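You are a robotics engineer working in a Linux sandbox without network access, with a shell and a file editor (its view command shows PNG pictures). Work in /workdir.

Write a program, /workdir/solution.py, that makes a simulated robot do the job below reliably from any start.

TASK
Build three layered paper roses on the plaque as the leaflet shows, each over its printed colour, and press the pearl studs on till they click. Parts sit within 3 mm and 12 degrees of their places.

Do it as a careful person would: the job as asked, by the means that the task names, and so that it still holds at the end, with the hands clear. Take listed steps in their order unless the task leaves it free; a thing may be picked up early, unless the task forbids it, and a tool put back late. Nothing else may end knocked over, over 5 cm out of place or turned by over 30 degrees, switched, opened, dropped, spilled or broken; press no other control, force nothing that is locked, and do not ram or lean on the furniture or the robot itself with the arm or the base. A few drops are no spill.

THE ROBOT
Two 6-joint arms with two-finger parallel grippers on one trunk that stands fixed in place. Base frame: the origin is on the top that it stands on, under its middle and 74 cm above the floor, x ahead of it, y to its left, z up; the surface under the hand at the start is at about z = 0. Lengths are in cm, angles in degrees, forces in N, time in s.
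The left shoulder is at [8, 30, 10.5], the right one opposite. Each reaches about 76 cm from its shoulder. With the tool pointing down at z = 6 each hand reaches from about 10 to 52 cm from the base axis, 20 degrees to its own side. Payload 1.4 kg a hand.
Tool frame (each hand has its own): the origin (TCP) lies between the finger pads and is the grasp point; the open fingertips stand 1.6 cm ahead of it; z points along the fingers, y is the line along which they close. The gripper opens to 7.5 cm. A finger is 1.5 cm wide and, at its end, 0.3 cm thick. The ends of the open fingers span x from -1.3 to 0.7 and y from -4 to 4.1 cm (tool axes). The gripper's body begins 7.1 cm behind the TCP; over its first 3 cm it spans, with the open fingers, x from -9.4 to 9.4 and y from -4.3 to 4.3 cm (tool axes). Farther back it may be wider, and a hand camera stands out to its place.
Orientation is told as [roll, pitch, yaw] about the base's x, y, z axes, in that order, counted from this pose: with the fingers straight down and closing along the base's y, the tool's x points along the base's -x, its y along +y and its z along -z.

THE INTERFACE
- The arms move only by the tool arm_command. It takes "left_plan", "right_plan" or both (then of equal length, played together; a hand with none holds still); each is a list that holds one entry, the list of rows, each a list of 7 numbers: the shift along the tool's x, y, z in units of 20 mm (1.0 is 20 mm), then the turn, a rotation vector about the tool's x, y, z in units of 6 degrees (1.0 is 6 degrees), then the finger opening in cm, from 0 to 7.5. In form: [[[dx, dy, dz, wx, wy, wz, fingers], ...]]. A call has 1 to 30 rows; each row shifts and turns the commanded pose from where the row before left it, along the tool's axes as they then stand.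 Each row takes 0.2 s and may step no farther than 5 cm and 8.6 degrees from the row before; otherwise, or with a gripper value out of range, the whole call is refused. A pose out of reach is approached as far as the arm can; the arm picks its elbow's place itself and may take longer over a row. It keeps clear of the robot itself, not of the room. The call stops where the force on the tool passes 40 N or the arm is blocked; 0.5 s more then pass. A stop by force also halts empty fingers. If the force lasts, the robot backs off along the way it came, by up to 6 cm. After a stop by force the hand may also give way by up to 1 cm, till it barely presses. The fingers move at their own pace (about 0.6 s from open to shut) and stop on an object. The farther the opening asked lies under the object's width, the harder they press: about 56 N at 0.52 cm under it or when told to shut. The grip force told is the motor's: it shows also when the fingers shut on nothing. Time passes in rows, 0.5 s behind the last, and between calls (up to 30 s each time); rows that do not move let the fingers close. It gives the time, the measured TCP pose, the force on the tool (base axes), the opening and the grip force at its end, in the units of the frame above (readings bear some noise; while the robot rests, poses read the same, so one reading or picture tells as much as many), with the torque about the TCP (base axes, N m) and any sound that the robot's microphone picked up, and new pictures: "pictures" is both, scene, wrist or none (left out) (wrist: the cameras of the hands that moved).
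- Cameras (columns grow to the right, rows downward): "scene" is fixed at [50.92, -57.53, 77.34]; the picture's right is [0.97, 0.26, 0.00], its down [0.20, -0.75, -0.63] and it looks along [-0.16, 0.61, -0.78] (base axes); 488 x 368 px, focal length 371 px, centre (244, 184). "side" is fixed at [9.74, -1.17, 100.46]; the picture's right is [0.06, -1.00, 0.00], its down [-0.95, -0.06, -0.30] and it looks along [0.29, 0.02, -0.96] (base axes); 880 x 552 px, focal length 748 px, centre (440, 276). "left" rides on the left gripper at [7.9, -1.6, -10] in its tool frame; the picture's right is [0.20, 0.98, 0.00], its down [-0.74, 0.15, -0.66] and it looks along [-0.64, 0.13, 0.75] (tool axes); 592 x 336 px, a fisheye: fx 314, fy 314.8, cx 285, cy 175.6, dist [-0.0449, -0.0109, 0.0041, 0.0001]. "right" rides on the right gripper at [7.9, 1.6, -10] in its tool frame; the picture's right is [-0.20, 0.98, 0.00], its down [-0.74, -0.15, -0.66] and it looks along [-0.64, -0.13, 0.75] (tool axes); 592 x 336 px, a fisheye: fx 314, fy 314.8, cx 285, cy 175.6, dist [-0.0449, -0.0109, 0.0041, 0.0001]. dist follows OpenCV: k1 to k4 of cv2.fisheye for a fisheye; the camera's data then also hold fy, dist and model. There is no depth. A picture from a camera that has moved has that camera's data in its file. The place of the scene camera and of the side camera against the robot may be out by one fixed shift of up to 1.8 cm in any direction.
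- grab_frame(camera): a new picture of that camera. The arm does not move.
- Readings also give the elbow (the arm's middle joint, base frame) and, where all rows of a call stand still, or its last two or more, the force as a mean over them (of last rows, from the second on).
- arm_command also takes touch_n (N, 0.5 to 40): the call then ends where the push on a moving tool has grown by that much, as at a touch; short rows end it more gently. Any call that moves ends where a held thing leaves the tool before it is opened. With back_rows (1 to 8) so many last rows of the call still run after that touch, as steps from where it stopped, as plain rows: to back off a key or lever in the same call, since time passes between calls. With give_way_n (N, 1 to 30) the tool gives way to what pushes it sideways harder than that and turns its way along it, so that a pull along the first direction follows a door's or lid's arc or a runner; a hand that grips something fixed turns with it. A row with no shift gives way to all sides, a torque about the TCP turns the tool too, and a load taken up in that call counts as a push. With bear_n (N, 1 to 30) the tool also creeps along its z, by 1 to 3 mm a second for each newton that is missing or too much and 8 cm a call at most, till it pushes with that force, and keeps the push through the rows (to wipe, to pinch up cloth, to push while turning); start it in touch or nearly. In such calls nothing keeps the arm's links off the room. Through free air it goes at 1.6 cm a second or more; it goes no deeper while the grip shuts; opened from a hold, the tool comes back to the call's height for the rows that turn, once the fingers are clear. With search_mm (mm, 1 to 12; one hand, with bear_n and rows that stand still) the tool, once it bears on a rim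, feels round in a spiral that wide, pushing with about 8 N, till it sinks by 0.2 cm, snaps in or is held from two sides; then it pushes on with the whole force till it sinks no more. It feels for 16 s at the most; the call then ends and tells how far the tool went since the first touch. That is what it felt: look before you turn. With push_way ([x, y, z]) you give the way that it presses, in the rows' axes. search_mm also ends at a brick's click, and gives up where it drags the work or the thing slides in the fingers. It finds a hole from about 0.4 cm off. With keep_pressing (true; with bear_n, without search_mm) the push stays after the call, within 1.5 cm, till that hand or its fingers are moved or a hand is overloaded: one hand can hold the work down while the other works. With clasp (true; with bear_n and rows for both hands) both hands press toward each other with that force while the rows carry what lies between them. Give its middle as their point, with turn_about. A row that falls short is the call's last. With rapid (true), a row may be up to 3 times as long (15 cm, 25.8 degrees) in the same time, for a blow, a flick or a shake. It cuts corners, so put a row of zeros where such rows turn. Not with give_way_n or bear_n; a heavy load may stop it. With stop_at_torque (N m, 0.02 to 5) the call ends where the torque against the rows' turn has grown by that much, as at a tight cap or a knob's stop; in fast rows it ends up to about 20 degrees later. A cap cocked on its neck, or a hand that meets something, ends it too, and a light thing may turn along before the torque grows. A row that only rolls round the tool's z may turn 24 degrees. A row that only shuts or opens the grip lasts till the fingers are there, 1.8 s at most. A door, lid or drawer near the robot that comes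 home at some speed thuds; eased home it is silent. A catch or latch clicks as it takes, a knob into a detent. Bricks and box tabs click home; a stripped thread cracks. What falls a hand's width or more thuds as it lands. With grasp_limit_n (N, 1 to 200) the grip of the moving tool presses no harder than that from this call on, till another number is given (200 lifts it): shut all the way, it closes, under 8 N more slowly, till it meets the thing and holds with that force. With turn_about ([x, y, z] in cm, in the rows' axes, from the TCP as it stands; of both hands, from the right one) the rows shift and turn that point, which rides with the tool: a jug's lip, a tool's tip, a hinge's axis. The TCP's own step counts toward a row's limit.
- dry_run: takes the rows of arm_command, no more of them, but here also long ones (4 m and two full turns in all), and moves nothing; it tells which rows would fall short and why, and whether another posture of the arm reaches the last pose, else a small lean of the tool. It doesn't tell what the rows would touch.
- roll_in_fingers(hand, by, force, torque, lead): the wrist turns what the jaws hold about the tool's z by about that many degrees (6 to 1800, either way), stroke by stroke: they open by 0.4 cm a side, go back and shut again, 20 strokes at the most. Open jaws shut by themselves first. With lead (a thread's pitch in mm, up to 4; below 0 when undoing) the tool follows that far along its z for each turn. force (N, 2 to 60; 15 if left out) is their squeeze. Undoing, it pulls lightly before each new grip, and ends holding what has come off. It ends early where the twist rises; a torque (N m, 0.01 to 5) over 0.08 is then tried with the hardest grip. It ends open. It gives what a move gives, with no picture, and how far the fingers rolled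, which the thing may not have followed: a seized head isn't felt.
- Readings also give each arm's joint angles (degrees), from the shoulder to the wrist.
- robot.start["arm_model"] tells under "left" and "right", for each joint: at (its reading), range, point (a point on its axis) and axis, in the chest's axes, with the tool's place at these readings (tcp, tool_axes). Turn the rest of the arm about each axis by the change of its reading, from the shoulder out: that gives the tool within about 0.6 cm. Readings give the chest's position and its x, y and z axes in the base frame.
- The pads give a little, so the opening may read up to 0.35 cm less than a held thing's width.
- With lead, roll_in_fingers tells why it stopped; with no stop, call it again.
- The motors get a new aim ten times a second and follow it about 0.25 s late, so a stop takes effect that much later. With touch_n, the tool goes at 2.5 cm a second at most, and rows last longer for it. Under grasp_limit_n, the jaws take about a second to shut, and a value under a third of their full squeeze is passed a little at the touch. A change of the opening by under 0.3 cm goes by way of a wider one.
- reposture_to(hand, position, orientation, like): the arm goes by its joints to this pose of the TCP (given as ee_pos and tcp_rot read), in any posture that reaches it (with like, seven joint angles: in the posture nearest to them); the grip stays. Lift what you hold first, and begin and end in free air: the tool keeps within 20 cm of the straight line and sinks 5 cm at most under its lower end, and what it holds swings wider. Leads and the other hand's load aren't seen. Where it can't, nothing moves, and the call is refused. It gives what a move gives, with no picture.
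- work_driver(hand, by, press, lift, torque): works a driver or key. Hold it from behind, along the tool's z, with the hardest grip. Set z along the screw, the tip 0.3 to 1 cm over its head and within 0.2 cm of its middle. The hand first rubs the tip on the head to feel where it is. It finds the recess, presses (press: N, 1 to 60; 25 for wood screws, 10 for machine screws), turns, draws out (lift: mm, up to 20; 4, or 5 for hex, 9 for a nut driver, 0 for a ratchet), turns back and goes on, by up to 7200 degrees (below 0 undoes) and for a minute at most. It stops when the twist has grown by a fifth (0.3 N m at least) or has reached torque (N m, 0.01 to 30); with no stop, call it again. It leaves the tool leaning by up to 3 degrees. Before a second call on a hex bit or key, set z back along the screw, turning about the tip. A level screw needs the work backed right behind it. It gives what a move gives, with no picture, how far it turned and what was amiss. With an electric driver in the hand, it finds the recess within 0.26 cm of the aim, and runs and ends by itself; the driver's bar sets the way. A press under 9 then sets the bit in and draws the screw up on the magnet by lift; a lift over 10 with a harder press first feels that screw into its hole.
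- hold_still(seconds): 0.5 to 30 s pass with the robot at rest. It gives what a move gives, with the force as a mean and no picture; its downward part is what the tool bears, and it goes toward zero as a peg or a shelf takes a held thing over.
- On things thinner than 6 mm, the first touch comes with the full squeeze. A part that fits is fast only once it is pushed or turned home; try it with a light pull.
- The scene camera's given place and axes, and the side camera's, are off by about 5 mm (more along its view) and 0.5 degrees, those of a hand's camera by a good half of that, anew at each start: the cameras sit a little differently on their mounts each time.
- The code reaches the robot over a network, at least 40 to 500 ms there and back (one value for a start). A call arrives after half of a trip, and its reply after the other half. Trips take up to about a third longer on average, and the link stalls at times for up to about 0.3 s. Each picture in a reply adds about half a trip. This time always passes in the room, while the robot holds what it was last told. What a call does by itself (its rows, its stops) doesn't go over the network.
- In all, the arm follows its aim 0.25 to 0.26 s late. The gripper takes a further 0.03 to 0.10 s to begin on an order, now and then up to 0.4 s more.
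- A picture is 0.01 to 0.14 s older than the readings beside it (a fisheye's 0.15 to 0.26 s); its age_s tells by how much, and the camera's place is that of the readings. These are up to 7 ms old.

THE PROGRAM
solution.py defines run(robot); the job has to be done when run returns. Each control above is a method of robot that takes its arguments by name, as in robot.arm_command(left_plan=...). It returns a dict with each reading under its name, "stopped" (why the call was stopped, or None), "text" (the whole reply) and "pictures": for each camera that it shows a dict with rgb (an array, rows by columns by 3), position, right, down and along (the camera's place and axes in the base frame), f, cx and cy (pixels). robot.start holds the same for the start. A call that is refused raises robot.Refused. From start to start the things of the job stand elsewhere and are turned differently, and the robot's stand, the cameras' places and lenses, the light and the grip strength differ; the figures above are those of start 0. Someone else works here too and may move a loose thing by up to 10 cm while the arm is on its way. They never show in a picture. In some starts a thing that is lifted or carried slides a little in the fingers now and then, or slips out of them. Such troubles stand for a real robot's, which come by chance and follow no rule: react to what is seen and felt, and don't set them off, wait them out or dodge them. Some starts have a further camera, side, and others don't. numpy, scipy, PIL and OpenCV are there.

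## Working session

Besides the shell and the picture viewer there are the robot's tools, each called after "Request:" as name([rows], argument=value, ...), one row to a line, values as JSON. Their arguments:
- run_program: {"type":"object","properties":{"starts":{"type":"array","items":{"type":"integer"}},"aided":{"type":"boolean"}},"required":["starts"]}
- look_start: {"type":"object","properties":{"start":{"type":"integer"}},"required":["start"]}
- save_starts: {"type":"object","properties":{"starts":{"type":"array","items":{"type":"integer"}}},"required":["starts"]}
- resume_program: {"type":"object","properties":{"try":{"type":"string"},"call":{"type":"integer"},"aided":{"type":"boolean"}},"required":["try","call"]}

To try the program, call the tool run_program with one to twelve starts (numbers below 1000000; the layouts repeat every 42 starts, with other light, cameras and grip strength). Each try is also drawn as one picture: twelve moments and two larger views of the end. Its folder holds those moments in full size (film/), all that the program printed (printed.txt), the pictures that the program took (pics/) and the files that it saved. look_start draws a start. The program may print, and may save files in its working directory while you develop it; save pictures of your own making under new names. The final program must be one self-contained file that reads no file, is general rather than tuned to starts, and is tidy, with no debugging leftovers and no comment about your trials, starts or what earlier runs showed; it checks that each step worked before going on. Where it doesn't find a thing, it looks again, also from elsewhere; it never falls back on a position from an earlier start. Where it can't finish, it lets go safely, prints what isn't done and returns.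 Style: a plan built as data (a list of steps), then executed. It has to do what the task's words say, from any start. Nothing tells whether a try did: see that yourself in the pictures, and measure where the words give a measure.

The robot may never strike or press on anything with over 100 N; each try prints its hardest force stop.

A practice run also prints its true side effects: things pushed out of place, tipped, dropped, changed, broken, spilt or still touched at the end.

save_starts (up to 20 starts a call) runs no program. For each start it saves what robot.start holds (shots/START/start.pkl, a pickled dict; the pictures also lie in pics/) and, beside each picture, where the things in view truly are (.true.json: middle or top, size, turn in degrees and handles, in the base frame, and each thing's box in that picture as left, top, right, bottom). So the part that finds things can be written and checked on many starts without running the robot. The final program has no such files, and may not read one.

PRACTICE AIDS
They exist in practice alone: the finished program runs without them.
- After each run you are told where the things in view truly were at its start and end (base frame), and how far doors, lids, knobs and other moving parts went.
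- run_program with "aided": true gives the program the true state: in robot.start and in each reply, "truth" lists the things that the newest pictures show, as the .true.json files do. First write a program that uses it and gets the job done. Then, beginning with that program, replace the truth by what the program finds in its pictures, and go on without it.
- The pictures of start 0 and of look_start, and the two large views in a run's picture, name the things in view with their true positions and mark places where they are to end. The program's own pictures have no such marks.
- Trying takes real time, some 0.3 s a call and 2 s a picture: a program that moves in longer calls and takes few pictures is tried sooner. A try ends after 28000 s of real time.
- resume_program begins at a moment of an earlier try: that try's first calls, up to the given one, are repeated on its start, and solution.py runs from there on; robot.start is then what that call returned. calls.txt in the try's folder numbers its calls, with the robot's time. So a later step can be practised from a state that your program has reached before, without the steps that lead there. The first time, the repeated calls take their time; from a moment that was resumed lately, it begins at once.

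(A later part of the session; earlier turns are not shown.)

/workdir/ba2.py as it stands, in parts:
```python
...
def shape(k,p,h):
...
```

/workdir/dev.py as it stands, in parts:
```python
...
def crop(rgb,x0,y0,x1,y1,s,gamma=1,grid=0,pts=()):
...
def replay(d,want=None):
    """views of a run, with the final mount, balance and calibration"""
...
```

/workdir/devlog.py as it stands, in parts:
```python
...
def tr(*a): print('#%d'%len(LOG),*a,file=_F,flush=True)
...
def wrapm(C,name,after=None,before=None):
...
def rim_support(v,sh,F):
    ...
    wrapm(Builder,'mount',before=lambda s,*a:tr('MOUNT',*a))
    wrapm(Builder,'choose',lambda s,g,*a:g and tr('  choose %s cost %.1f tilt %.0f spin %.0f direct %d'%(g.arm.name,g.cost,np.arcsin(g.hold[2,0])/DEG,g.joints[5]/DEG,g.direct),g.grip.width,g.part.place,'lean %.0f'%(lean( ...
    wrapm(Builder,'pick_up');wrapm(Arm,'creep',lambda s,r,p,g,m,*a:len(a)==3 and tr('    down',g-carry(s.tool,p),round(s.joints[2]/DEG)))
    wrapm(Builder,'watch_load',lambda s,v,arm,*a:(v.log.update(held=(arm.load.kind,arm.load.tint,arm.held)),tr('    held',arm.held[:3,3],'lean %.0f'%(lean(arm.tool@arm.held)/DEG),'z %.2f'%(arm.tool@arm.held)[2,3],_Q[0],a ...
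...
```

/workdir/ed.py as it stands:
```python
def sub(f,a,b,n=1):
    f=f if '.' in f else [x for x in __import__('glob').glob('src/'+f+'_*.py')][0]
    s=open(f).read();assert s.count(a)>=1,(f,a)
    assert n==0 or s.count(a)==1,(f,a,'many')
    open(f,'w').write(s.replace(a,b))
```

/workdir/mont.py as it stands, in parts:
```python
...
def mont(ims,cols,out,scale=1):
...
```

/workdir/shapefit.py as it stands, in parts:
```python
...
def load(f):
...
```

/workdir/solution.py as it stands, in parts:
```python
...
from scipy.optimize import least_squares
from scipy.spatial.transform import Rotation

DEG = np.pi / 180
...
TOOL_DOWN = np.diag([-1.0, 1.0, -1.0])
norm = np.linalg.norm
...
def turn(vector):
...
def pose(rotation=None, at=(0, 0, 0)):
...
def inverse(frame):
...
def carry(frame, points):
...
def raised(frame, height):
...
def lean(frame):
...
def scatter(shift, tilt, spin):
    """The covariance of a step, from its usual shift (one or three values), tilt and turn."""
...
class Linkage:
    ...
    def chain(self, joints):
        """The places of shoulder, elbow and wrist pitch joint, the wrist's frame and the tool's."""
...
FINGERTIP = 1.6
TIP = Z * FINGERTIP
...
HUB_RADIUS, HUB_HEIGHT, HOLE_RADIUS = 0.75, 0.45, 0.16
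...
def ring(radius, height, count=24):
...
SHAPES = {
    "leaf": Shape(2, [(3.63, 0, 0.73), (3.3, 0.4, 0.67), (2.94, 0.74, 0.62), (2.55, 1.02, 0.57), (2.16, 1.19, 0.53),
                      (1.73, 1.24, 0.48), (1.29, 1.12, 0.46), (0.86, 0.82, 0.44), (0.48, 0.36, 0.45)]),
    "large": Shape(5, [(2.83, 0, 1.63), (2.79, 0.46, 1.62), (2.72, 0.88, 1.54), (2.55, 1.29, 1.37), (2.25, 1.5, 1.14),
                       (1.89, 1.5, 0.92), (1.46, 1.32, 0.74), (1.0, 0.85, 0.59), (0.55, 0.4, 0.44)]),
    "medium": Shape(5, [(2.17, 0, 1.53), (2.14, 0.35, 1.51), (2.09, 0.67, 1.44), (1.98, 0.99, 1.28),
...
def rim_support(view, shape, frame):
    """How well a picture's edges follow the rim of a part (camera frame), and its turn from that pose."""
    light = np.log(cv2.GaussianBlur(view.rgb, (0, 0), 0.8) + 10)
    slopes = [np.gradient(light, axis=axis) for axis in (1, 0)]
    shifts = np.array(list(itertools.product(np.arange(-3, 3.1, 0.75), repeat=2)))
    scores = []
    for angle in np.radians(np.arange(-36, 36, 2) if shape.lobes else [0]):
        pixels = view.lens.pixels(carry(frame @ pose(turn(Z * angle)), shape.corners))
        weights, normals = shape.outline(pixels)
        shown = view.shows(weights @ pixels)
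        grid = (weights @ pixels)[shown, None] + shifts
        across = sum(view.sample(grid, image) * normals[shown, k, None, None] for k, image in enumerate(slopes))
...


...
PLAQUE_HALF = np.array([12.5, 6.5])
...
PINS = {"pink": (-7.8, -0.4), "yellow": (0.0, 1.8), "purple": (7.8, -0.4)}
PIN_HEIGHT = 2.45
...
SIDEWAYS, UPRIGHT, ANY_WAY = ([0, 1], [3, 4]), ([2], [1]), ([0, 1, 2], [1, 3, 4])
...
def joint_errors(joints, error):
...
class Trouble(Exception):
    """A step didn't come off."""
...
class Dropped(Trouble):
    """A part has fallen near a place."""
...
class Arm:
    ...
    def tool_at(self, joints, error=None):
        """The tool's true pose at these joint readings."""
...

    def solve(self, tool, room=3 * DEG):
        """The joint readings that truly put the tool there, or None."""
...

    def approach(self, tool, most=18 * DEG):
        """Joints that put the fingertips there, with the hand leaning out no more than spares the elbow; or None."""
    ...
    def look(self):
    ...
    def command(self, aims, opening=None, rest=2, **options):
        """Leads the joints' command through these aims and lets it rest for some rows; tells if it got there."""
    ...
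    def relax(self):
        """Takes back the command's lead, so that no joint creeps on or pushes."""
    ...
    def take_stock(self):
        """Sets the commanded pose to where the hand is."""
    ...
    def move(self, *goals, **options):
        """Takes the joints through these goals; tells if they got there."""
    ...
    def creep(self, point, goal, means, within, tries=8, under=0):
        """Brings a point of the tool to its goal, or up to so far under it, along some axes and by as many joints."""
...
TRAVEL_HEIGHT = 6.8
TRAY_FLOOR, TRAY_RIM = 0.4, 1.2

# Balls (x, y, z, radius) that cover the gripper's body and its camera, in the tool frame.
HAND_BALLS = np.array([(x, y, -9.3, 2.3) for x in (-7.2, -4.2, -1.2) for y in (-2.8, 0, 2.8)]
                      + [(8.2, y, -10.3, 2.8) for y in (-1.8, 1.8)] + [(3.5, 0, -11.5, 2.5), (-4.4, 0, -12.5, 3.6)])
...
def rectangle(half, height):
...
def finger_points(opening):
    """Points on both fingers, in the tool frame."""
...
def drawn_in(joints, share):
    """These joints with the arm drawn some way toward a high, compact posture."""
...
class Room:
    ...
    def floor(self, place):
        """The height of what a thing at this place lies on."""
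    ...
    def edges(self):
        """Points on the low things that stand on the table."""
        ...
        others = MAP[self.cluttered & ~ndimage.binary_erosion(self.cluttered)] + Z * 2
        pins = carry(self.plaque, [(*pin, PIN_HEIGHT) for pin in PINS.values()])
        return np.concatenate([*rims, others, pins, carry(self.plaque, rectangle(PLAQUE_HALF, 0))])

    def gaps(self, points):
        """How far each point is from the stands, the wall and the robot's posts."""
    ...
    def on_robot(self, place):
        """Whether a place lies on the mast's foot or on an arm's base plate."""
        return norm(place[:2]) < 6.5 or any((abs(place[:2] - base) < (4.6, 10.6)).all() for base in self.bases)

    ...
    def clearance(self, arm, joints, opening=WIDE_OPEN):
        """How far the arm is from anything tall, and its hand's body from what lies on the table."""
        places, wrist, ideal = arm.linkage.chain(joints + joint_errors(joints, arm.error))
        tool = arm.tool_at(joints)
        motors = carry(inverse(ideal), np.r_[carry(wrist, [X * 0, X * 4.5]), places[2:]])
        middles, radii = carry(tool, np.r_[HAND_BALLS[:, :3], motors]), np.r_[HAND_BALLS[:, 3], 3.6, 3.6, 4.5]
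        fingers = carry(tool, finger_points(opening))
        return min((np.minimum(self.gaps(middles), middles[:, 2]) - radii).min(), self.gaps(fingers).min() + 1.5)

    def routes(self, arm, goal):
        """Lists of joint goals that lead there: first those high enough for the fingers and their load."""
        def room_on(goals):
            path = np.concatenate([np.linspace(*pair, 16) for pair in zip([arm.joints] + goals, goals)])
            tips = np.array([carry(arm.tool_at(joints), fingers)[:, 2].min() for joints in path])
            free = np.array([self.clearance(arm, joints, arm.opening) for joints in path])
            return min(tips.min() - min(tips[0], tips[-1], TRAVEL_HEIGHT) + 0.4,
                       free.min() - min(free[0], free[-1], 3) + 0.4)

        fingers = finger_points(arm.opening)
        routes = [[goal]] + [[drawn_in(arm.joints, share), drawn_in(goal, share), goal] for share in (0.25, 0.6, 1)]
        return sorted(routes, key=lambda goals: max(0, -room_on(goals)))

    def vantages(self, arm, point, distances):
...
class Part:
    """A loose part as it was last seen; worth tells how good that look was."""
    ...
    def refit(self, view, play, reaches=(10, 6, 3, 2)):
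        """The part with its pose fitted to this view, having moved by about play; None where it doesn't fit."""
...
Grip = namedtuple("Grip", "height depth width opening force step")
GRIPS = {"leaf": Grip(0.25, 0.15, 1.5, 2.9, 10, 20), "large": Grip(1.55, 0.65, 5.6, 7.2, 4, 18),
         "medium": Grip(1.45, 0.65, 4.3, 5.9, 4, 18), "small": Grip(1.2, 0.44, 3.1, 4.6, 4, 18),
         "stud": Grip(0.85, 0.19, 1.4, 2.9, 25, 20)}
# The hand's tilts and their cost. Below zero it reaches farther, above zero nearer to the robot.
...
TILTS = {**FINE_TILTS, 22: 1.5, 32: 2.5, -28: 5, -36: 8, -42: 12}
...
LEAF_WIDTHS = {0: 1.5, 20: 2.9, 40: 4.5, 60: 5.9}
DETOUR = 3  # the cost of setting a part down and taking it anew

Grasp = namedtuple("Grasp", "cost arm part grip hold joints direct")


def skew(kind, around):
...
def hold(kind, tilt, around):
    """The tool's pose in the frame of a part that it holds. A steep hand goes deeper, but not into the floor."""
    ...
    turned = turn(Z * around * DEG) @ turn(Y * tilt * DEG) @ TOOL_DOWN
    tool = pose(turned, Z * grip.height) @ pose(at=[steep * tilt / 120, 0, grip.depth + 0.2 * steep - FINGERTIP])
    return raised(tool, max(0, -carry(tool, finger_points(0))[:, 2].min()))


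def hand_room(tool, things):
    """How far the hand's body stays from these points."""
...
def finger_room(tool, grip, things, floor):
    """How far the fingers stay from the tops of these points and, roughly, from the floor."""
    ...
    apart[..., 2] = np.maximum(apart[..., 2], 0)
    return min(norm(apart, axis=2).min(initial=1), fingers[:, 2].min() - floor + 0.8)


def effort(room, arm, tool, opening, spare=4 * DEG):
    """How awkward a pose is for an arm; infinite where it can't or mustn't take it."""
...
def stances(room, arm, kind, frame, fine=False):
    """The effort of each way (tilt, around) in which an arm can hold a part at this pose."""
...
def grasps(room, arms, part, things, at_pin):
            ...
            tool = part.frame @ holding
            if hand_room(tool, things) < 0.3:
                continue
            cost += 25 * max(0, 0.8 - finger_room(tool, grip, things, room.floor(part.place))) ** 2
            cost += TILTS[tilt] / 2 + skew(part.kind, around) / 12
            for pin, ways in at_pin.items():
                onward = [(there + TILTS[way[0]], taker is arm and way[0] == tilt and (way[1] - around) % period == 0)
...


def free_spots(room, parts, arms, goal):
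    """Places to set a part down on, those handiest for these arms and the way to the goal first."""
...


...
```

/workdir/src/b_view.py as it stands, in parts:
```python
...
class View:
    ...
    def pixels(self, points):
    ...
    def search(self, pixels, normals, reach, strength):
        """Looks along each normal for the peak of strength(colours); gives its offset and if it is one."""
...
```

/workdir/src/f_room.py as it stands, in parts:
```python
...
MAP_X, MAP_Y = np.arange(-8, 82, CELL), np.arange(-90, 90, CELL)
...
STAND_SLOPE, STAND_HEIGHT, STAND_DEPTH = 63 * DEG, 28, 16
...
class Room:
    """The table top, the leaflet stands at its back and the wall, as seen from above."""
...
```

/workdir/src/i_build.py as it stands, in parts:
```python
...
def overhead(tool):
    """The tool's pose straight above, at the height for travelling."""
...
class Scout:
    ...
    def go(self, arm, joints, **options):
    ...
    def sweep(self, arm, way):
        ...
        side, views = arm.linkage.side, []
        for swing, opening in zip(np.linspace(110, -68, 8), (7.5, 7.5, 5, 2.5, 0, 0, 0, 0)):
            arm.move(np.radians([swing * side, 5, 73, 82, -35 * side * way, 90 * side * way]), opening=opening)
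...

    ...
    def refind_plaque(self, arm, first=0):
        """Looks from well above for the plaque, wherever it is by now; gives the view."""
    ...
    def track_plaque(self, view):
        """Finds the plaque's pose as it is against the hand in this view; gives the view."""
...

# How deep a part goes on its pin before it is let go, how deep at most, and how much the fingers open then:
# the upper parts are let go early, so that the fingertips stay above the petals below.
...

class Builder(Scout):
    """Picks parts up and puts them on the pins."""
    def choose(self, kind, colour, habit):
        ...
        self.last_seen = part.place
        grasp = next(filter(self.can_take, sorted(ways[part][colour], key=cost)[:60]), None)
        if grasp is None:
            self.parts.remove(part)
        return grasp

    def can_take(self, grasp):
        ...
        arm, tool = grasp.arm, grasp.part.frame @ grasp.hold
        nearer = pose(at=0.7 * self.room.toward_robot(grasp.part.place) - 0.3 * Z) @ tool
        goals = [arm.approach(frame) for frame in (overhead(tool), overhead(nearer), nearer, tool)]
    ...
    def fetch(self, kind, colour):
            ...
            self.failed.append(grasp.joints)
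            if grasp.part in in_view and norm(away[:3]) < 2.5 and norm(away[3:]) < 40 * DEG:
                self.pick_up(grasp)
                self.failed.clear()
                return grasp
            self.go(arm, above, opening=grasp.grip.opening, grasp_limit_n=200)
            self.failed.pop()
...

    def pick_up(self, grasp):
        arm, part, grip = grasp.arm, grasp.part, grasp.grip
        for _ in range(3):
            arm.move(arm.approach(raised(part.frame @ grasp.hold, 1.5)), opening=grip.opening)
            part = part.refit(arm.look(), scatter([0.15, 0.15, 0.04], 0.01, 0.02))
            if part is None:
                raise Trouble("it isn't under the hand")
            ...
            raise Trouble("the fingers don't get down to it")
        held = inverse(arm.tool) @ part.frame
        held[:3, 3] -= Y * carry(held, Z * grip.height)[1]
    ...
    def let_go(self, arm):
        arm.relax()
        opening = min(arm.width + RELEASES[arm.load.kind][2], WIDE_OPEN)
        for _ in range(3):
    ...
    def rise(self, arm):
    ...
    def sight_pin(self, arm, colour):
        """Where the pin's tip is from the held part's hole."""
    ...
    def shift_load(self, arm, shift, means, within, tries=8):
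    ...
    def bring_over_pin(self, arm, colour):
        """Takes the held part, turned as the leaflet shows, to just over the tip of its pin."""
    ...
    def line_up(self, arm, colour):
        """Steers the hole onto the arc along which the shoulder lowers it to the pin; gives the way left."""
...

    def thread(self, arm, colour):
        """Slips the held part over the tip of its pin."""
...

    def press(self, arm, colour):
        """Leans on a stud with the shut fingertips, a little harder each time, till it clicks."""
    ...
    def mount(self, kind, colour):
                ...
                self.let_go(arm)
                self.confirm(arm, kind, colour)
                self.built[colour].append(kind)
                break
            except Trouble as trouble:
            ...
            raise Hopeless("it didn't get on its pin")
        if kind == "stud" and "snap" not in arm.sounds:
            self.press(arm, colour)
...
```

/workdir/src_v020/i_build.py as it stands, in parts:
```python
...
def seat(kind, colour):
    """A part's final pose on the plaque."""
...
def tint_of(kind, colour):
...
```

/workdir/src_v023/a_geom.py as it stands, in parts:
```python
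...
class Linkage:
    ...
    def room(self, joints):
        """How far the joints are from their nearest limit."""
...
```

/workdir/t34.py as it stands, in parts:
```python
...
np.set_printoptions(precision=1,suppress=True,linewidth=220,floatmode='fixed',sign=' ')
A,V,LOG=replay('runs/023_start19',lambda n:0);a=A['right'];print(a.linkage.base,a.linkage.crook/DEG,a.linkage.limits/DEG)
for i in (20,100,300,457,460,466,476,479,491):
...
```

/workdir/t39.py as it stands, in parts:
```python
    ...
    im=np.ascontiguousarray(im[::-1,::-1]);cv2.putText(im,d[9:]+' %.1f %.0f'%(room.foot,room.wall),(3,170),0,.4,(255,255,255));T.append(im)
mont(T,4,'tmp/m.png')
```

```bash
cd /workdir && python t40.py 026_start8 17 19 34 | head -24; rm -f tmp/m.png; python - <<'E'
from dev import *
T=[]
for r,ns in (('026_start20',(174,179)),('026_start8',(367,)),('026_start10',(747,)),('026_start19',(241,)),('026_start13',(800,))):
    A,V,LOG=replay('runs/'+r,lambda n:any(m<=n<m+12 for m in ns));room=Room.__new__(Room);room.__dict__=[l['room'] for l in LOG if 'room' in l][0]
    ys=MAP_Y[np.nonzero(np.diff(room.beside_stand<=0))[0]]+.25
    E=np.array([(room.foot+z/np.tan(STAND_SLOPE),y,z) for y in ys for z in np.arange(0,STAND_HEIGHT+.1,1)])
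    for m in ns:
        v=[v for v in V if v.n>=m][0];im=crop(v.rgb.clip(0,255),0,0,592,336,1,.8,0,[(v.pixels(E),(0,0,255))]);T.append(im)
mont(T,3,'tmp/m.png')
E
```

```text
17 [-45.4   5.1  72.3  81.9 -35.4  89.7] [19.1 -4.9 29.7] 8.6
17 [-51.1   5.3  72.3  81.9 -35.5  89.6] [15.6 -6.2 29.6] 5.7
17 [-56.7   5.4  72.2  81.9 -35.5  89.5] [12.0 -7.2 29.4] 2.7
17 [-62.4   5.5  72.1  82.0 -35.6  89.4] [ 8.2 -7.8 29.3] -0.3
17 [-68.1   5.7  72.1  82.0 -35.6  89.3] [ 4.5 -8.0 29.2] -3.1
19 [-63.5   4.7  73.0  81.8 -34.1  86.1] [ 7.6 -7.3 28.9] -1.3
19 [-58.9   3.7  74.0  81.5 -32.5  83.0] [10.7 -6.4 28.6] 0.7
19 [-54.3   2.7  74.9  81.2 -30.9  79.8] [13.7 -5.2 28.4] 2.9
19 [-48.3   2.5  75.5  81.1 -29.3  75.8] [17.5 -3.5 27.8] 5.8
19 [-42.3   2.3  76.0  81.0 -27.7  71.8] [21.1 -1.5 27.3] 8.7
19 [-36.3   2.1  76.5  80.9 -26.1  67.8] [ 24.4   1.0  26.8] 11.6
19 [-30.3   1.9  77.1  80.8 -24.5  63.8] [ 27.4   3.8  26.2] 14.5
19 [-24.3   1.7  77.6  80.6 -22.9  59.7] [ 30.1   6.9  25.7] 16.0
19 [-18.3   1.5  78.1  80.5 -21.3  55.7] [ 32.3  10.4  25.2] 15.9
19 [-12.3   1.3  78.7  80.4 -19.7  51.7] [ 34.1  14.0  24.7] 15.8
19 [ -6.3   1.1  79.2  80.3 -18.1  47.7] [ 35.5  17.9  24.2] 15.1
19 [ -0.4   0.9  79.7  80.2 -16.5  43.7] [ 36.4  21.9  23.7] 14.3
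19 [  5.6   0.6  80.3  80.1 -14.9  39.6] [ 36.8  25.9  23.2] 13.6
19 [ 11.6   0.4  80.8  79.9 -13.3  35.6] [ 36.7  29.9  22.8] 12.9
19 [ 17.6   0.2  81.3  79.8 -11.7  31.6] [ 36.1  33.9  22.3] 12.3
19 [ 23.6   0.0  81.9  79.7 -10.1  27.6] [ 35.1  37.8  21.9] 11.8
19 [29.6 -0.2 82.4 79.6 -8.5 23.5] [ 33.6  41.5  21.5] 11.4
19 [35.6 -0.4 82.9 79.5 -6.9 19.5] [ 31.6  45.0  21.1] 11.1
19 [41.6 -0.6 83.5 79.4 -5.3 15.5] [ 29.3  48.2  20.7] 10.9
```

View /workdir/tmp/m.png

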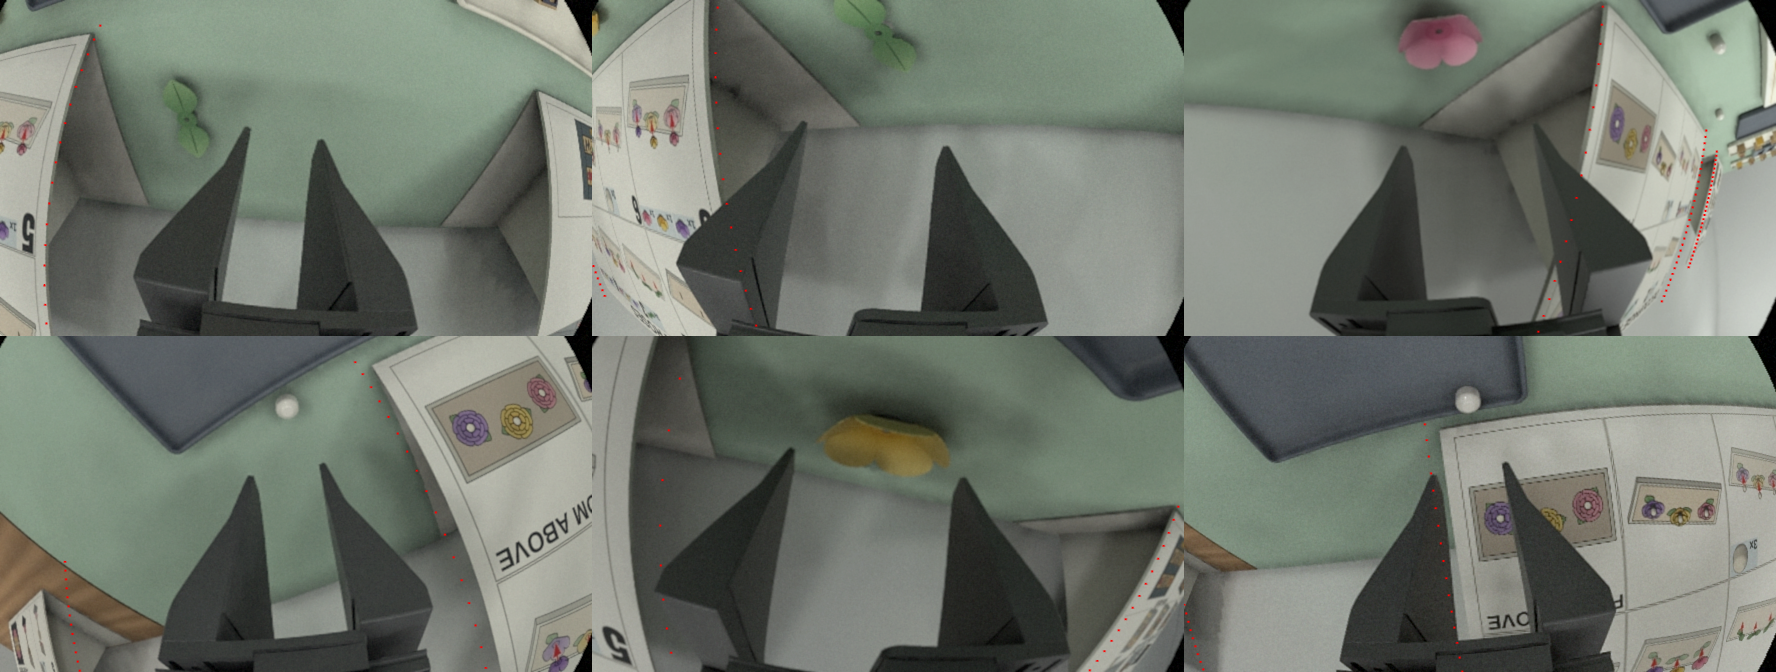

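```bash
cd /workdir && python - <<'E'
import glob,re
from collections import Counter
R={}
for f in glob.glob('runs/02[36]*/trace.txt'):
    for l in open(f):
        if 'MOUNT' in l: k=l.split()[2]
        if ' rim ' in l: sc,an=float(l.split()[2]),int(l.split()[3])
        m=re.search(r'=>.*, (-?\d+)\)$',l)
        if m and k!='stud': R.setdefault(k,[]).append((an-int(m[1]),sc))
for k,v in R.items(): print(k,sorted(Counter(a for a,_ in v).items()),min(s for _,s in v))
E
python jl.py 026_start8 15-17 32-34 372-374| cut -c1-200
```

```text
leaf [(-2, 2), (-1, 8), (0, 24), (1, 7)] 0.92
large [(-1, 5), (0, 26), (1, 9)] 0.82
medium [(-1, 6), (0, 23), (1, 7), (2, 1)] 0.91
small [(-2, 5), (-1, 1), (0, 18), (1, 3), (2, 2)] 0.87
15 7 tip [20.7 -3.9 29.5] dcmd [-25.5  -1.6  -1.4  -0.2   0.1   0.5] dj [-25.9  -0.8  -0.0  -0.5   0.3   1.1] lead [ 0.0 -0.3 -1.0 -1.2  0.9  0.6]
17 7 tip [ 4.1 -7.4 29.1] dcmd [-25.4   1.6  -0.2   1.4  -1.7  -1.8] dj [-25.5   0.1  -0.1   0.8  -0.7  -1.1] lead [ 0.2  1.1 -1.1 -0.6 -0.1 -0.1]
32 7 tip [ 21.6   3.1  28.5] dcmd [25.4  1.4 -1.7  0.9  1.6 -0.1] dj [25.4  0.2 -0.2  0.1  0.3 -0.3] lead [ 0.4  0.1 -0.6  1.2  0.3 -0.8]
34 7 tip [  5.7   6.6  28.5] dcmd [25.4 -0.6  0.4  0.1 -0.7  0.9] dj [25.6  0.1 -0.3  0.1  0.1 -0.1] lead [ 0.2 -0.6  0.2  1.2 -0.5  0.2]
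372 3 tip [ 62.6 -20.9   1.3] dcmd [-0.0  0.4  0.0 -0.1 -0.9 -0.0] dj [-0.0  0.1 -0.1  0.0 -0.3 -0.1] lead [ 0.1  0.9  0.5 -0.7 -1.7  0.7]
373 3 tip [ 62.5 -20.9   1.1] dcmd [-0.0  0.2  0.0  0.4  1.0 -0.0] dj [ 0.0  0.2 -0.1  0.1  0.0  0.0] lead [ 0.0  0.9  0.5 -0.4 -0.7  0.7]
374 3 tip [ 62.8 -20.9   1.6] dcmd [ 0.2 -1.3 -0.4  0.6 -0.2 -0.3] dj [-0.0 -0.1 -0.6 -0.1  0.1 -0.0] lead [ 0.2 -0.3  0.8  0.4 -1.0  0.4]
```

```bash
cd /workdir && python - <<'E'
from ed import sub
# routes
sub('f','''        """How far the arm is from anything tall, and its hand's body from what lies on the table."""
        places, wrist, ideal = arm.linkage.chain(joints + joint_errors(joints, arm.error))
        tool = arm.tool_at(joints)
        motors = carry(inverse(ideal), np.r_[carry(wrist, [X * 0, X * 4.5]), places[2:]])
        middles, radii = carry(tool, np.r_[HAND_BALLS[:, :3], motors]), np.r_[HAND_BALLS[:, 3], 3.6, 3.6, 4.5]
        fingers = carry(tool, finger_points(opening))
        return min((np.minimum(self.gaps(middles), middles[:, 2]) - radii).min(), self.gaps(fingers).min() + 1.5)
''','''        """How far the arm and its load are from anything tall, and its hand's body from the table."""
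        places, wrist, ideal = arm.linkage.chain(joints + joint_errors(joints, arm.error))
        tool = arm.tool_at(joints)
        links = carry(inverse(ideal), np.r_[carry(wrist, [X * 0, X * 4.5]), np.linspace(places[2], places[1], 4)[:3]])
        middles, radii = carry(tool, np.r_[HAND_BALLS[:, :3], links]), np.r_[HAND_BALLS[:, 3], 3.6, 3.6, 4.5, 4, 4]
        fingers = carry(tool, np.r_[finger_points(opening), arm.load_points()])
        return min((np.minimum(self.gaps(middles), middles[:, 2]) - radii).min(), self.gaps(fingers).min() + 1)
''')
sub('f','''        """Lists of joint goals that lead there: first those high enough for the fingers and their load."""
        def room_on(goals):
            path = np.concatenate([np.linspace(*pair, 16) for pair in zip([arm.joints] + goals, goals)])
            tips = np.array([carry(arm.tool_at(joints), fingers)[:, 2].min() for joints in path])
            free = np.array([self.clearance(arm, joints, arm.opening) for joints in path])
            return min(tips.min() - min(tips[0], tips[-1], TRAVEL_HEIGHT) + 0.4,
                       free.min() - min(free[0], free[-1], 3) + 0.4)

        fingers = finger_points(arm.opening)
        routes = [[goal]] + [[drawn_in(arm.joints, share), drawn_in(goal, share), goal] for share in (0.25, 0.6, 1)]
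        return sorted(routes, key=lambda goals: max(0, -room_on(goals)))
''','''        """Lists of joint goals that lead there, those that keep the fingers high and the arm well clear first."""
        def risk(goals):
            legs = zip([arm.joints] + goals, goals)
            path = np.concatenate([np.linspace(a, b, 2 + int(norm((a - b)[:5]) / (2 * DEG) + abs(a - b)[5] * 6))
                                   for a, b in legs])
            tips = np.array([carry(arm.tool_at(joints), fingers)[:, 2].min() for joints in path])
            free = np.array([self.clearance(arm, joints, arm.opening) for joints in path])
            too_low = min(tips[0], tips[-1], TRAVEL_HEIGHT) - 0.4 - tips.min()
            too_near = min(free[0], free[-1], 3) - 0.4 - free.min()
            return 100 * max(too_low, too_near, 0) + (np.maximum(4.5 - free, 0) ** 2).sum() + len(path) / 20

        fingers = finger_points(arm.opening)
        routes = [[goal]] + [[drawn_in(arm.joints, share), drawn_in(goal, share), goal] for share in (0.25, 0.6, 1)]
        risks = [risk(goals) for goals in routes]
        return [routes[k] for k in np.argsort(risks) if risks[k] < min(risks) + 120]
''')
sub('e','''    def solve(self, tool, room=3 * DEG):''','''    def load_points(self):
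        """Points on the held part, in the tool frame."""
        return carry(self.held, self.load.shape.corners) if self.load else np.zeros((0, 3))

    def solve(self, tool, room=3 * DEG):''')
sub('i',"np.linspace(110, -68, 8)","np.linspace(110, -59, 8)")
sub('f','''        pins = carry(self.plaque, [(*pin, PIN_HEIGHT) for pin in PINS.values()])
        return np.concatenate([*rims, others, pins, carry(self.plaque, rectangle(PLAQUE_HALF, 0))])
''','''        plates = [rectangle(BASE_PLATE_HALF, 0.8) + [*base, 0] for base in self.bases]
        pins = carry(self.plaque, [(*pin, PIN_HEIGHT) for pin in PINS.values()])
        return np.concatenate([*rims, *plates, others, pins, carry(self.plaque, rectangle(PLAQUE_HALF, 0))])
''')
sub('f',"TRAY_FLOOR, TRAY_RIM = 0.4, 1.2\n","TRAY_FLOOR, TRAY_RIM = 0.4, 1.2\nBASE_PLATE_HALF = np.array([3.7, 10])\n")
sub('f',"< (4.6, 10.6)).all()","< BASE_PLATE_HALF + 0.7).all()")
# grasps
sub('h','"stud": Grip(0.85, 0.19, 1.4, 2.9, 25, 20)','"stud": Grip(0.85, 0.08, 1.4, 2.9, 25, 20)')
sub('h','''    tool = pose(turned, Z * grip.height) @ pose(at=[steep * tilt / 120, 0, grip.depth + 0.2 * steep - FINGERTIP])
''','''    aside = np.clip(tilt / 60, -0.3, 0.3) * (steep or kind == "stud")
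    tool = pose(turned, Z * grip.height) @ pose(at=[aside, 0, grip.depth + 0.2 * steep - FINGERTIP])
''')
sub('h','''DETOUR = 3  # the cost of setting a part down and taking it anew

Grasp = namedtuple("Grasp", "cost arm part grip hold joints direct")
''','''DETOUR, SLIDING = 3, 8  # the costs of setting a part down to take it anew, and of sliding it to a better place

# A way to take a part, or with shift to slide it. hold is the tool's pose in the part's frame.
Grasp = namedtuple("Grasp", "cost arm part grip hold joints direct shift", defaults=(False, None))
''')
sub('h','''            if hand_room(tool, things) < 0.3:
                continue
            cost += 25 * max(0, 0.8 - finger_room(tool, grip, things, room.floor(part.place))) ** 2
            cost += TILTS[tilt] / 2 + skew(part.kind, around) / 12
''','''            free = finger_room(tool, grip, things, room.floor(part.place))
            if min(hand_room(tool, things), free) < 0.3:
                continue
            cost += 30 * max(0, 0.85 - free) ** 2 + TILTS[tilt] / 2 + skew(part.kind, around) / 12
''')
sub('h',"fingers[:, 2].min() - floor + 0.8)","fingers[:, 2].min() - floor + 0.85)")
sub('h','''def free_spots(''','''def sliding_ways(room, part, things):
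    """The few best shifts that take a part over its floor to more room, without running it into things."""
    def free(shift):
        return nearest.query((outline + shift)[:, :2])[0].min()

    def cost(shift):
        place = part.place + shift
        reach = min(norm(place[:2] - base) for base in room.bases)
        tight = 2 * min(free(shift), 2) + 0.8 * min(room.gaps(place[None])[0], 10)
        return 0.2 * norm(shift) + 0.5 * max(0, reach - 48) - tight

    nearest = KDTree(things[things[:, 2] > part.place[2] - 0.3, :2])
    outline, least = carry(part.frame, part.shape.corners), 0.5
    shifts = [shift for length in (2.5, 5, 7.5) for shift in ring(length, 0, 24)
              if nearest.query(np.linspace(part.place, part.place + shift, 20)[:, :2])[0].min() > 1.1
              and all(free(step) > min(free(0) - 0.15, least) for step in np.linspace(0, shift, 20))]
    return sorted(shifts, key=cost)[:4]


def slides(room, arms, part, things):
    """Ways to slide a part to more room, with the shut fingertips on its hub."""
    grip, fingers, found = GRIPS[part.kind]._replace(width=0, opening=0), finger_points(0), []
    shifts = sliding_ways(room, part, things) if part.shape.lobes else []
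    things = things[norm(things - part.place, axis=1) < 25]
    for angles in itertools.product((0, 20, -20, 35, -35), (0, 20, -20, 38, -38), range(0, 360, 30)):
        turned = pose(Rotation.from_euler("yxz", angles, degrees=True).as_matrix() @ TOOL_DOWN)
        lowest = min(carry(turned, fingers), key=lambda point: point[2])
        tool = pose(turned, part.place + Z * (HUB_HEIGHT - lowest[2]) - (lowest + carry(turned, TIP)) * [0.5, 0.5, 0])
        for arm in arms:
            first = effort(room, arm, tool, 0)
            for rank, shift in enumerate(shifts if first < np.inf else []):
                end = pose(at=shift) @ tool
                cost = SLIDING + first + effort(room, arm, end, 0) / 2 + norm(angles[:2]) / 25 + rank / 2
                if cost < np.inf and all(min(hand_room(at, things), finger_room(at, grip, things, -1)) > 0.5
                                         for at in (tool, end)):
                    found.append(Grasp(cost, arm, part, grip, inverse(part.frame) @ tool, arm.solve(raised(tool, 1)),
                                       shift=shift))
                    break
    return found


def free_spots(''')
sub('a',"from scipy.spatial.transform","from scipy.spatial import KDTree\nfrom scipy.spatial.transform")
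sub('i','''        grasp = next(filter(self.can_take, sorted(ways[part][colour], key=cost)[:60]), None)
        if grasp is None:
            self.parts.remove(part)
        return grasp
''','''        easy = sorted((grasp for grasp in ways[part][colour] if grasp.cost < SLIDING), key=cost)[:12]
        grasp = next(filter(self.can_take, easy), None) if len(self.failed) < 3 else None
        if grasp is None:
            every = ways[part][colour] + slides(self.room, self.arms, part, self.things(but=part))
            grasp = next(filter(self.can_take, sorted(every, key=cost)[:60]), None)
        if grasp is None:
            self.parts.remove(part)
        return grasp
''')
sub('i',"0.7 * self.room.toward_robot","1.2 * self.room.toward_robot")
sub('i','''            if grasp.part in in_view and norm(away[:3]) < 2.5 and norm(away[3:]) < 40 * DEG:
                self.pick_up(grasp)
                self.failed.clear()
                return grasp
''','''            if grasp.part in in_view and norm(away[:3]) < 2.5 and norm(away[3:]) < 40 * DEG:
                (self.pick_up if grasp.shift is None else self.slide)(grasp)
                self.failed.clear()
                return grasp
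''')
s=open('src/i_build.py').read()
a=s.index("    def pick_up(self, grasp):");b=s.index("        held = inverse(arm.tool) @ part.frame")
s=s[:a]+'''    def reach_down(self, grasp, on_plaque=None):
        """Lowers the fingers to their place at a part, which is loose or has a pose on the plaque; gives the part."""
        arm, part = grasp.arm, grasp.part
        for _ in range(3):
            arm.move(arm.approach(raised(part.frame @ grasp.hold, 1.5)), opening=grasp.grip.opening)
            if on_plaque is None:
                part = part.refit(arm.look(), scatter([0.15, 0.15, 0.04], 0.01, 0.02))
            else:
                part.frame = self.track_plaque(arm.look()).plaque @ on_plaque
            if part is None:
                raise Trouble("it isn't under the hand")
            goal = carry(part.frame @ grasp.hold, TIP)
            if norm((goal - carry(arm.tool, TIP))[:2]) < 0.6:
                break
        arm.creep(TIP, goal + Z * 0.45, ANY_WAY, 0.25, 2, 0.7)
        arm.creep(TIP, goal, ANY_WAY, 0.11, 4, 0.2 * grasp.grip.depth)
        arm.relax()
        if not arm.creep(TIP, goal, ANY_WAY, 0.35, 2, 0.2):
            arm.relax()
            raise Trouble("the fingers don't get down to it")
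        return part

    def slide(self, grasp):
        arm, part = grasp.arm, self.reach_down(grasp)
        steps = np.linspace(0, grasp.shift, int(norm(grasp.shift) / 0.6))
        goals = [arm.joints] * 5 + [arm.approach(pose(at=step) @ arm.tool) for step in steps[1:]]
        arm.move(*goals, bear_n=2, push_way=(-arm.tool[2, :3]).tolist())
        arm.take_stock()
        self.rise(arm)
        grasp.part.frame = pose(at=grasp.shift) @ part.frame

    def pick_up(self, grasp):
        arm, part, grip = grasp.arm, self.reach_down(grasp), grasp.grip
'''+s[b:]
a=s.index("    def thread(self, arm, colour):");b=s.index("    def press(self")
s=s[:a]+'''    def headroom(self, arm):
        """How deep the held part can go on its pin before the fingertips come near the petals below."""
        level = list(SHAPES).index(arm.load.kind) - 1
        below = HUB_HEIGHT * level + list(SHAPES.values())[level].height if level >= 0 else 0
        fingers = carry(arm.tool, finger_points(arm.width + RELEASES[arm.load.kind].opening))
        return PIN_HEIGHT + fingers[:, 2].min() - (arm.tool @ arm.held)[2, 3] - below - 0.28

    def thread(self, arm, colour):
        """Slips the held part over the tip of its pin."""
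        least, most, _ = RELEASES[arm.load.kind]
        for _ in range(3):
            self.bring_over_pin(arm, colour)
            self.shift_load(arm, self.line_up(arm, colour) - Z * min(0.18, least / 2), UPRIGHT, 0.15, 2)
            depth = np.clip(self.headroom(arm), least, most)
            self.shift_load(arm, self.sight_pin(arm, colour) - Z * depth, ANY_WAY, 0.09, 3 * ("snap" not in arm.sounds))
            if "snap" in arm.sounds:
                return
            tip = self.sight_pin(arm, colour)
            if tip[2] > max(0.7 * depth - 0.05, 0.15) and norm(tip[:2]) < 0.25 and lean(arm.tool @ arm.held) < 12 * DEG:
                self.shift_load(arm, Z * max(0, tip[2] - max(self.headroom(arm), least)), UPRIGHT, 0.1, 2)
                return
            self.shift_load(arm, Z * 1.0, UPRIGHT, 0.3, 3)
        raise Trouble("it doesn't go over the pin")

    def confirm(self, arm, kind, colour):
        """Makes sure that a part sits on its pin, from here or else from farther off; gives how far it is turned."""
        for attempt in range(3):
            try:
                view = self.refind_plaque(arm, attempt - 1) if attempt else self.track_plaque(arm.look())
            except PlaqueMoved:
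                continue
            seated = view.plaque @ raised(seat(kind, colour), 0.15 * (kind == "stud"))
            support, turned = rim_support(view, SHAPES[kind], inverse(view.frame) @ seated)
            if support > 0.7:
                return turned
        raise Dropped("it doesn't sit on its pin", carry(self.room.plaque, [*PINS[colour], 0]))

    def straighten(self, kind, colour, turned):
        """Pinches a layer that is turned on its pin and turns it back; gives the arm that did."""
        on_plaque = seat(kind, colour) @ pose(turn(Z * turned))
        part = Part(kind, tint_of(kind, colour), self.room.plaque @ on_plaque, 1)
        things, grip, ways = self.things(), GRIPS[kind], []
        things = things[norm((things - part.place)[:, :2], axis=1) > 3.7]
        for arm in self.arms:
            for (tilt, around), cost in stances(self.room, arm, kind, part.frame, fine=True).items():
                holding = raised(hold(kind, tilt, around), HIGHER_ON_PIN[kind])
                cost += 3 * TILTS[tilt] + 30 * max(0, 0.85 - finger_room(part.frame @ holding, grip, things, 0)) ** 2
                ways.append(Grasp(cost, arm, part, grip, holding, None))
        if not ways:
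            raise Trouble("no hand gets to it")
        grasp = min(ways, key=lambda way: way.cost)
        arm = grasp.arm
        self.go(arm, arm.approach(overhead(part.frame @ grasp.hold)), opening=grip.opening, grasp_limit_n=200)
        frame = self.reach_down(grasp, on_plaque).frame
        arm.command([], opening=0, rest=8, grasp_limit_n=3)
        goals = [frame @ pose(turn(-Z * turned * share)) @ inverse(frame) @ arm.tool for share in (0.25, 0.5, 0.75, 1)]
        arm.move(*map(arm.approach, goals))
        arm.load, arm.held = part, inverse(grasp.hold)
        self.let_go(arm)
        return arm

'''+s[b:]
a=s.index("# How deep a part goes on its pin");b=s.index("class Builder")
s=s[:a]+'''# How deep a part goes on its pin, at least and at most, before it is let go, and how much the fingers open then.
Release = namedtuple("Release", "least most opening")
RELEASES = {"leaf": Release(0.85, 0.85, 0.6), "large": Release(0.7, 0.7, 0.8), "medium": Release(0.4, 0.62, 0.8),
            "small": Release(0.27, 0.42, 0.9), "stud": Release(0.26, 0.33, 0.45)}
# How much higher a layer is pinched on its pin, so that the fingertips stay above what lies below it.
HIGHER_ON_PIN = {"leaf": 0.1, "large": 0, "medium": 0.4, "small": 0.25}
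MOST_TURN = 7 * DEG


'''+s[b:]
open('src/i_build.py','w').write(s)
sub('i',"RELEASES[arm.load.kind][2]","RELEASES[arm.load.kind].opening")
sub('i','''                self.confirm(arm, kind, colour)
                self.built[colour].append(kind)
''','''                turned = self.confirm(arm, kind, colour)
                self.built[colour].append(kind)
''')
sub('i','''        if kind == "stud" and "snap" not in arm.sounds:''','''        for _ in range(3):
            if abs(turned) > MOST_TURN:
                turned = self.confirm(self.straighten(kind, colour, turned), kind, colour)
        if kind == "stud" and "snap" not in arm.sounds:''')
sub('c',"np.radians(np.arange(-36, 36, 2) if shape.lobes else [0])","np.arange(-shape.period / 2, shape.period / 2, 2 * DEG) if shape.lobes else [0]")
sub('devlog.py',"g.grip.width,g.part.place,","g.grip.width,g.part.place,'' if g.shift is None else g.shift,")
sub('devlog.py',"    wrapm(Builder,'pick_up');","    wrapm(Builder,'straighten',before=lambda s,*a:tr('  STRAIGHTEN',*a));wrapm(Builder,'slide',before=lambda s,*a:tr('  SLIDE'));wrapm(Builder,'pick_up');")
E
cat > x_twist.py <<'E'
# development only: lay every first layer of the pink rose askew, to exercise straighten()
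_ot=on_tip
def on_tip(kind,colour): return _ot(kind,colour)@pose(turn(Z*DEG*({'leaf':25,'large':-18,'medium':15,'small':-16,'stud':0}[kind] if colour=='pink' else 0)))
E
cat src/*.py devlog.py x_twist.py > solution.py && python -c "import solution"
cat > t41.py <<'E'
from dev import *
A,V,LOG=replay('runs/023_start1',lambda n:0);A=list(A.values());room=Room.__new__(Room);room.__dict__=[l['room'] for l in LOG if 'room' in l][0]
p=Part('leaf','green',pose(turn(Z*124*DEG),[15.3,31,0]),1);t=time.time()
print(np.round(sliding_ways(room,p,room.edges()),1));G=slides(room,A,p,room.edges());print(len(G),time.time()-t)
for g in sorted(G,key=lambda g:g.cost)[:5]: print(g.arm.name,round(g.cost,1),np.round(g.joints/DEG),g.shift)
t=time.time();print(len(room.routes(A[0],np.radians([65,0,85,80,0,0]))),time.time()-t)
E
python t41.py
```

```text
[[-1.3  4.8  0. ]
 [ 0.   7.5  0. ]
 [-1.9  7.2  0. ]
 [-1.2  2.2  0. ]]
20 0.8407285213470459
left 10.2 [ 31.  13. 132.  77.  -1.  66.] [-1.294  4.83   0.   ]
left 10.3 [ 16.   7. 133.  77.   8.  77.] [-1.294  4.83   0.   ]
left 10.4 [ 50.   8. 138.  75.  -9.  74.] [-1.294  4.83   0.   ]
left 10.4 [  8.   6. 133.  76. -16. -72.] [-1.294  4.83   0.   ]
left 10.8 [-25.  10. 135.  76.   0. -71.] [-1.294  4.83   0.   ]
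4 0.12123751640319824
```

```bash
cd /workdir && ls && wc -l src/*.py devlog.py x_twist.py solution.py && cat x_twist.py
```

```text
__pycache__
a1.py
arm2.py
ba1.py
ba2.py
ba3.py
base.py
dev.py
devlog.py
dy.py
e1.py
e10.py
e11.py
e12.py
e13.py
e2.py
e20.py
e21.py
e3.py
e30.py
e31.py
e4.py
e5.py
e6.py
e7.py
e8.py
e9.py
ed.py
jl.py
kin1.py
kin2.py
mont.py
off.py
pics
runs
shapefit.py
shots
show.py
show2.py
slides.py
solution.py
src
src_v020
src_v023
start0
steps.py
sub.py
t1.py
t10.py
t11.py
t2.py
t20.py
t21.py
t22.py
t23.py
t24.py
t25.py
t26.py
t27.py
t28.py
t29.py
t3.py
t30.py
t31.py
t32.py
t33.py
t34.py
t35.py
t36.py
t37.py
t38.py
t39.py
t4.py
t40.py
t41.py
t5.py
t6.py
t7.py
t8.py
t9.py
tmp
trace.txt
truth.py
x_twist.py
xarm.py
yaws.py
   186 src/a_geom.py
   153 src/b_view.py
   187 src/c_parts.py
   148 src/d_plaque.py
   244 src/e_arm.py
   171 src/f_room.py
   135 src/g_spot.py
   149 src/h_grasp.py
   534 src/i_build.py
    90 devlog.py
     3 x_twist.py
  2000 solution.py
  4000 total
# development only: lay every first layer of the pink rose askew, to exercise straighten()
_ot=on_tip
def on_tip(kind,colour): return _ot(kind,colour)@pose(turn(Z*DEG*({'leaf':25,'large':-18,'medium':15,'small':-16,'stud':0}[kind] if colour=='pink' else 0)))
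```

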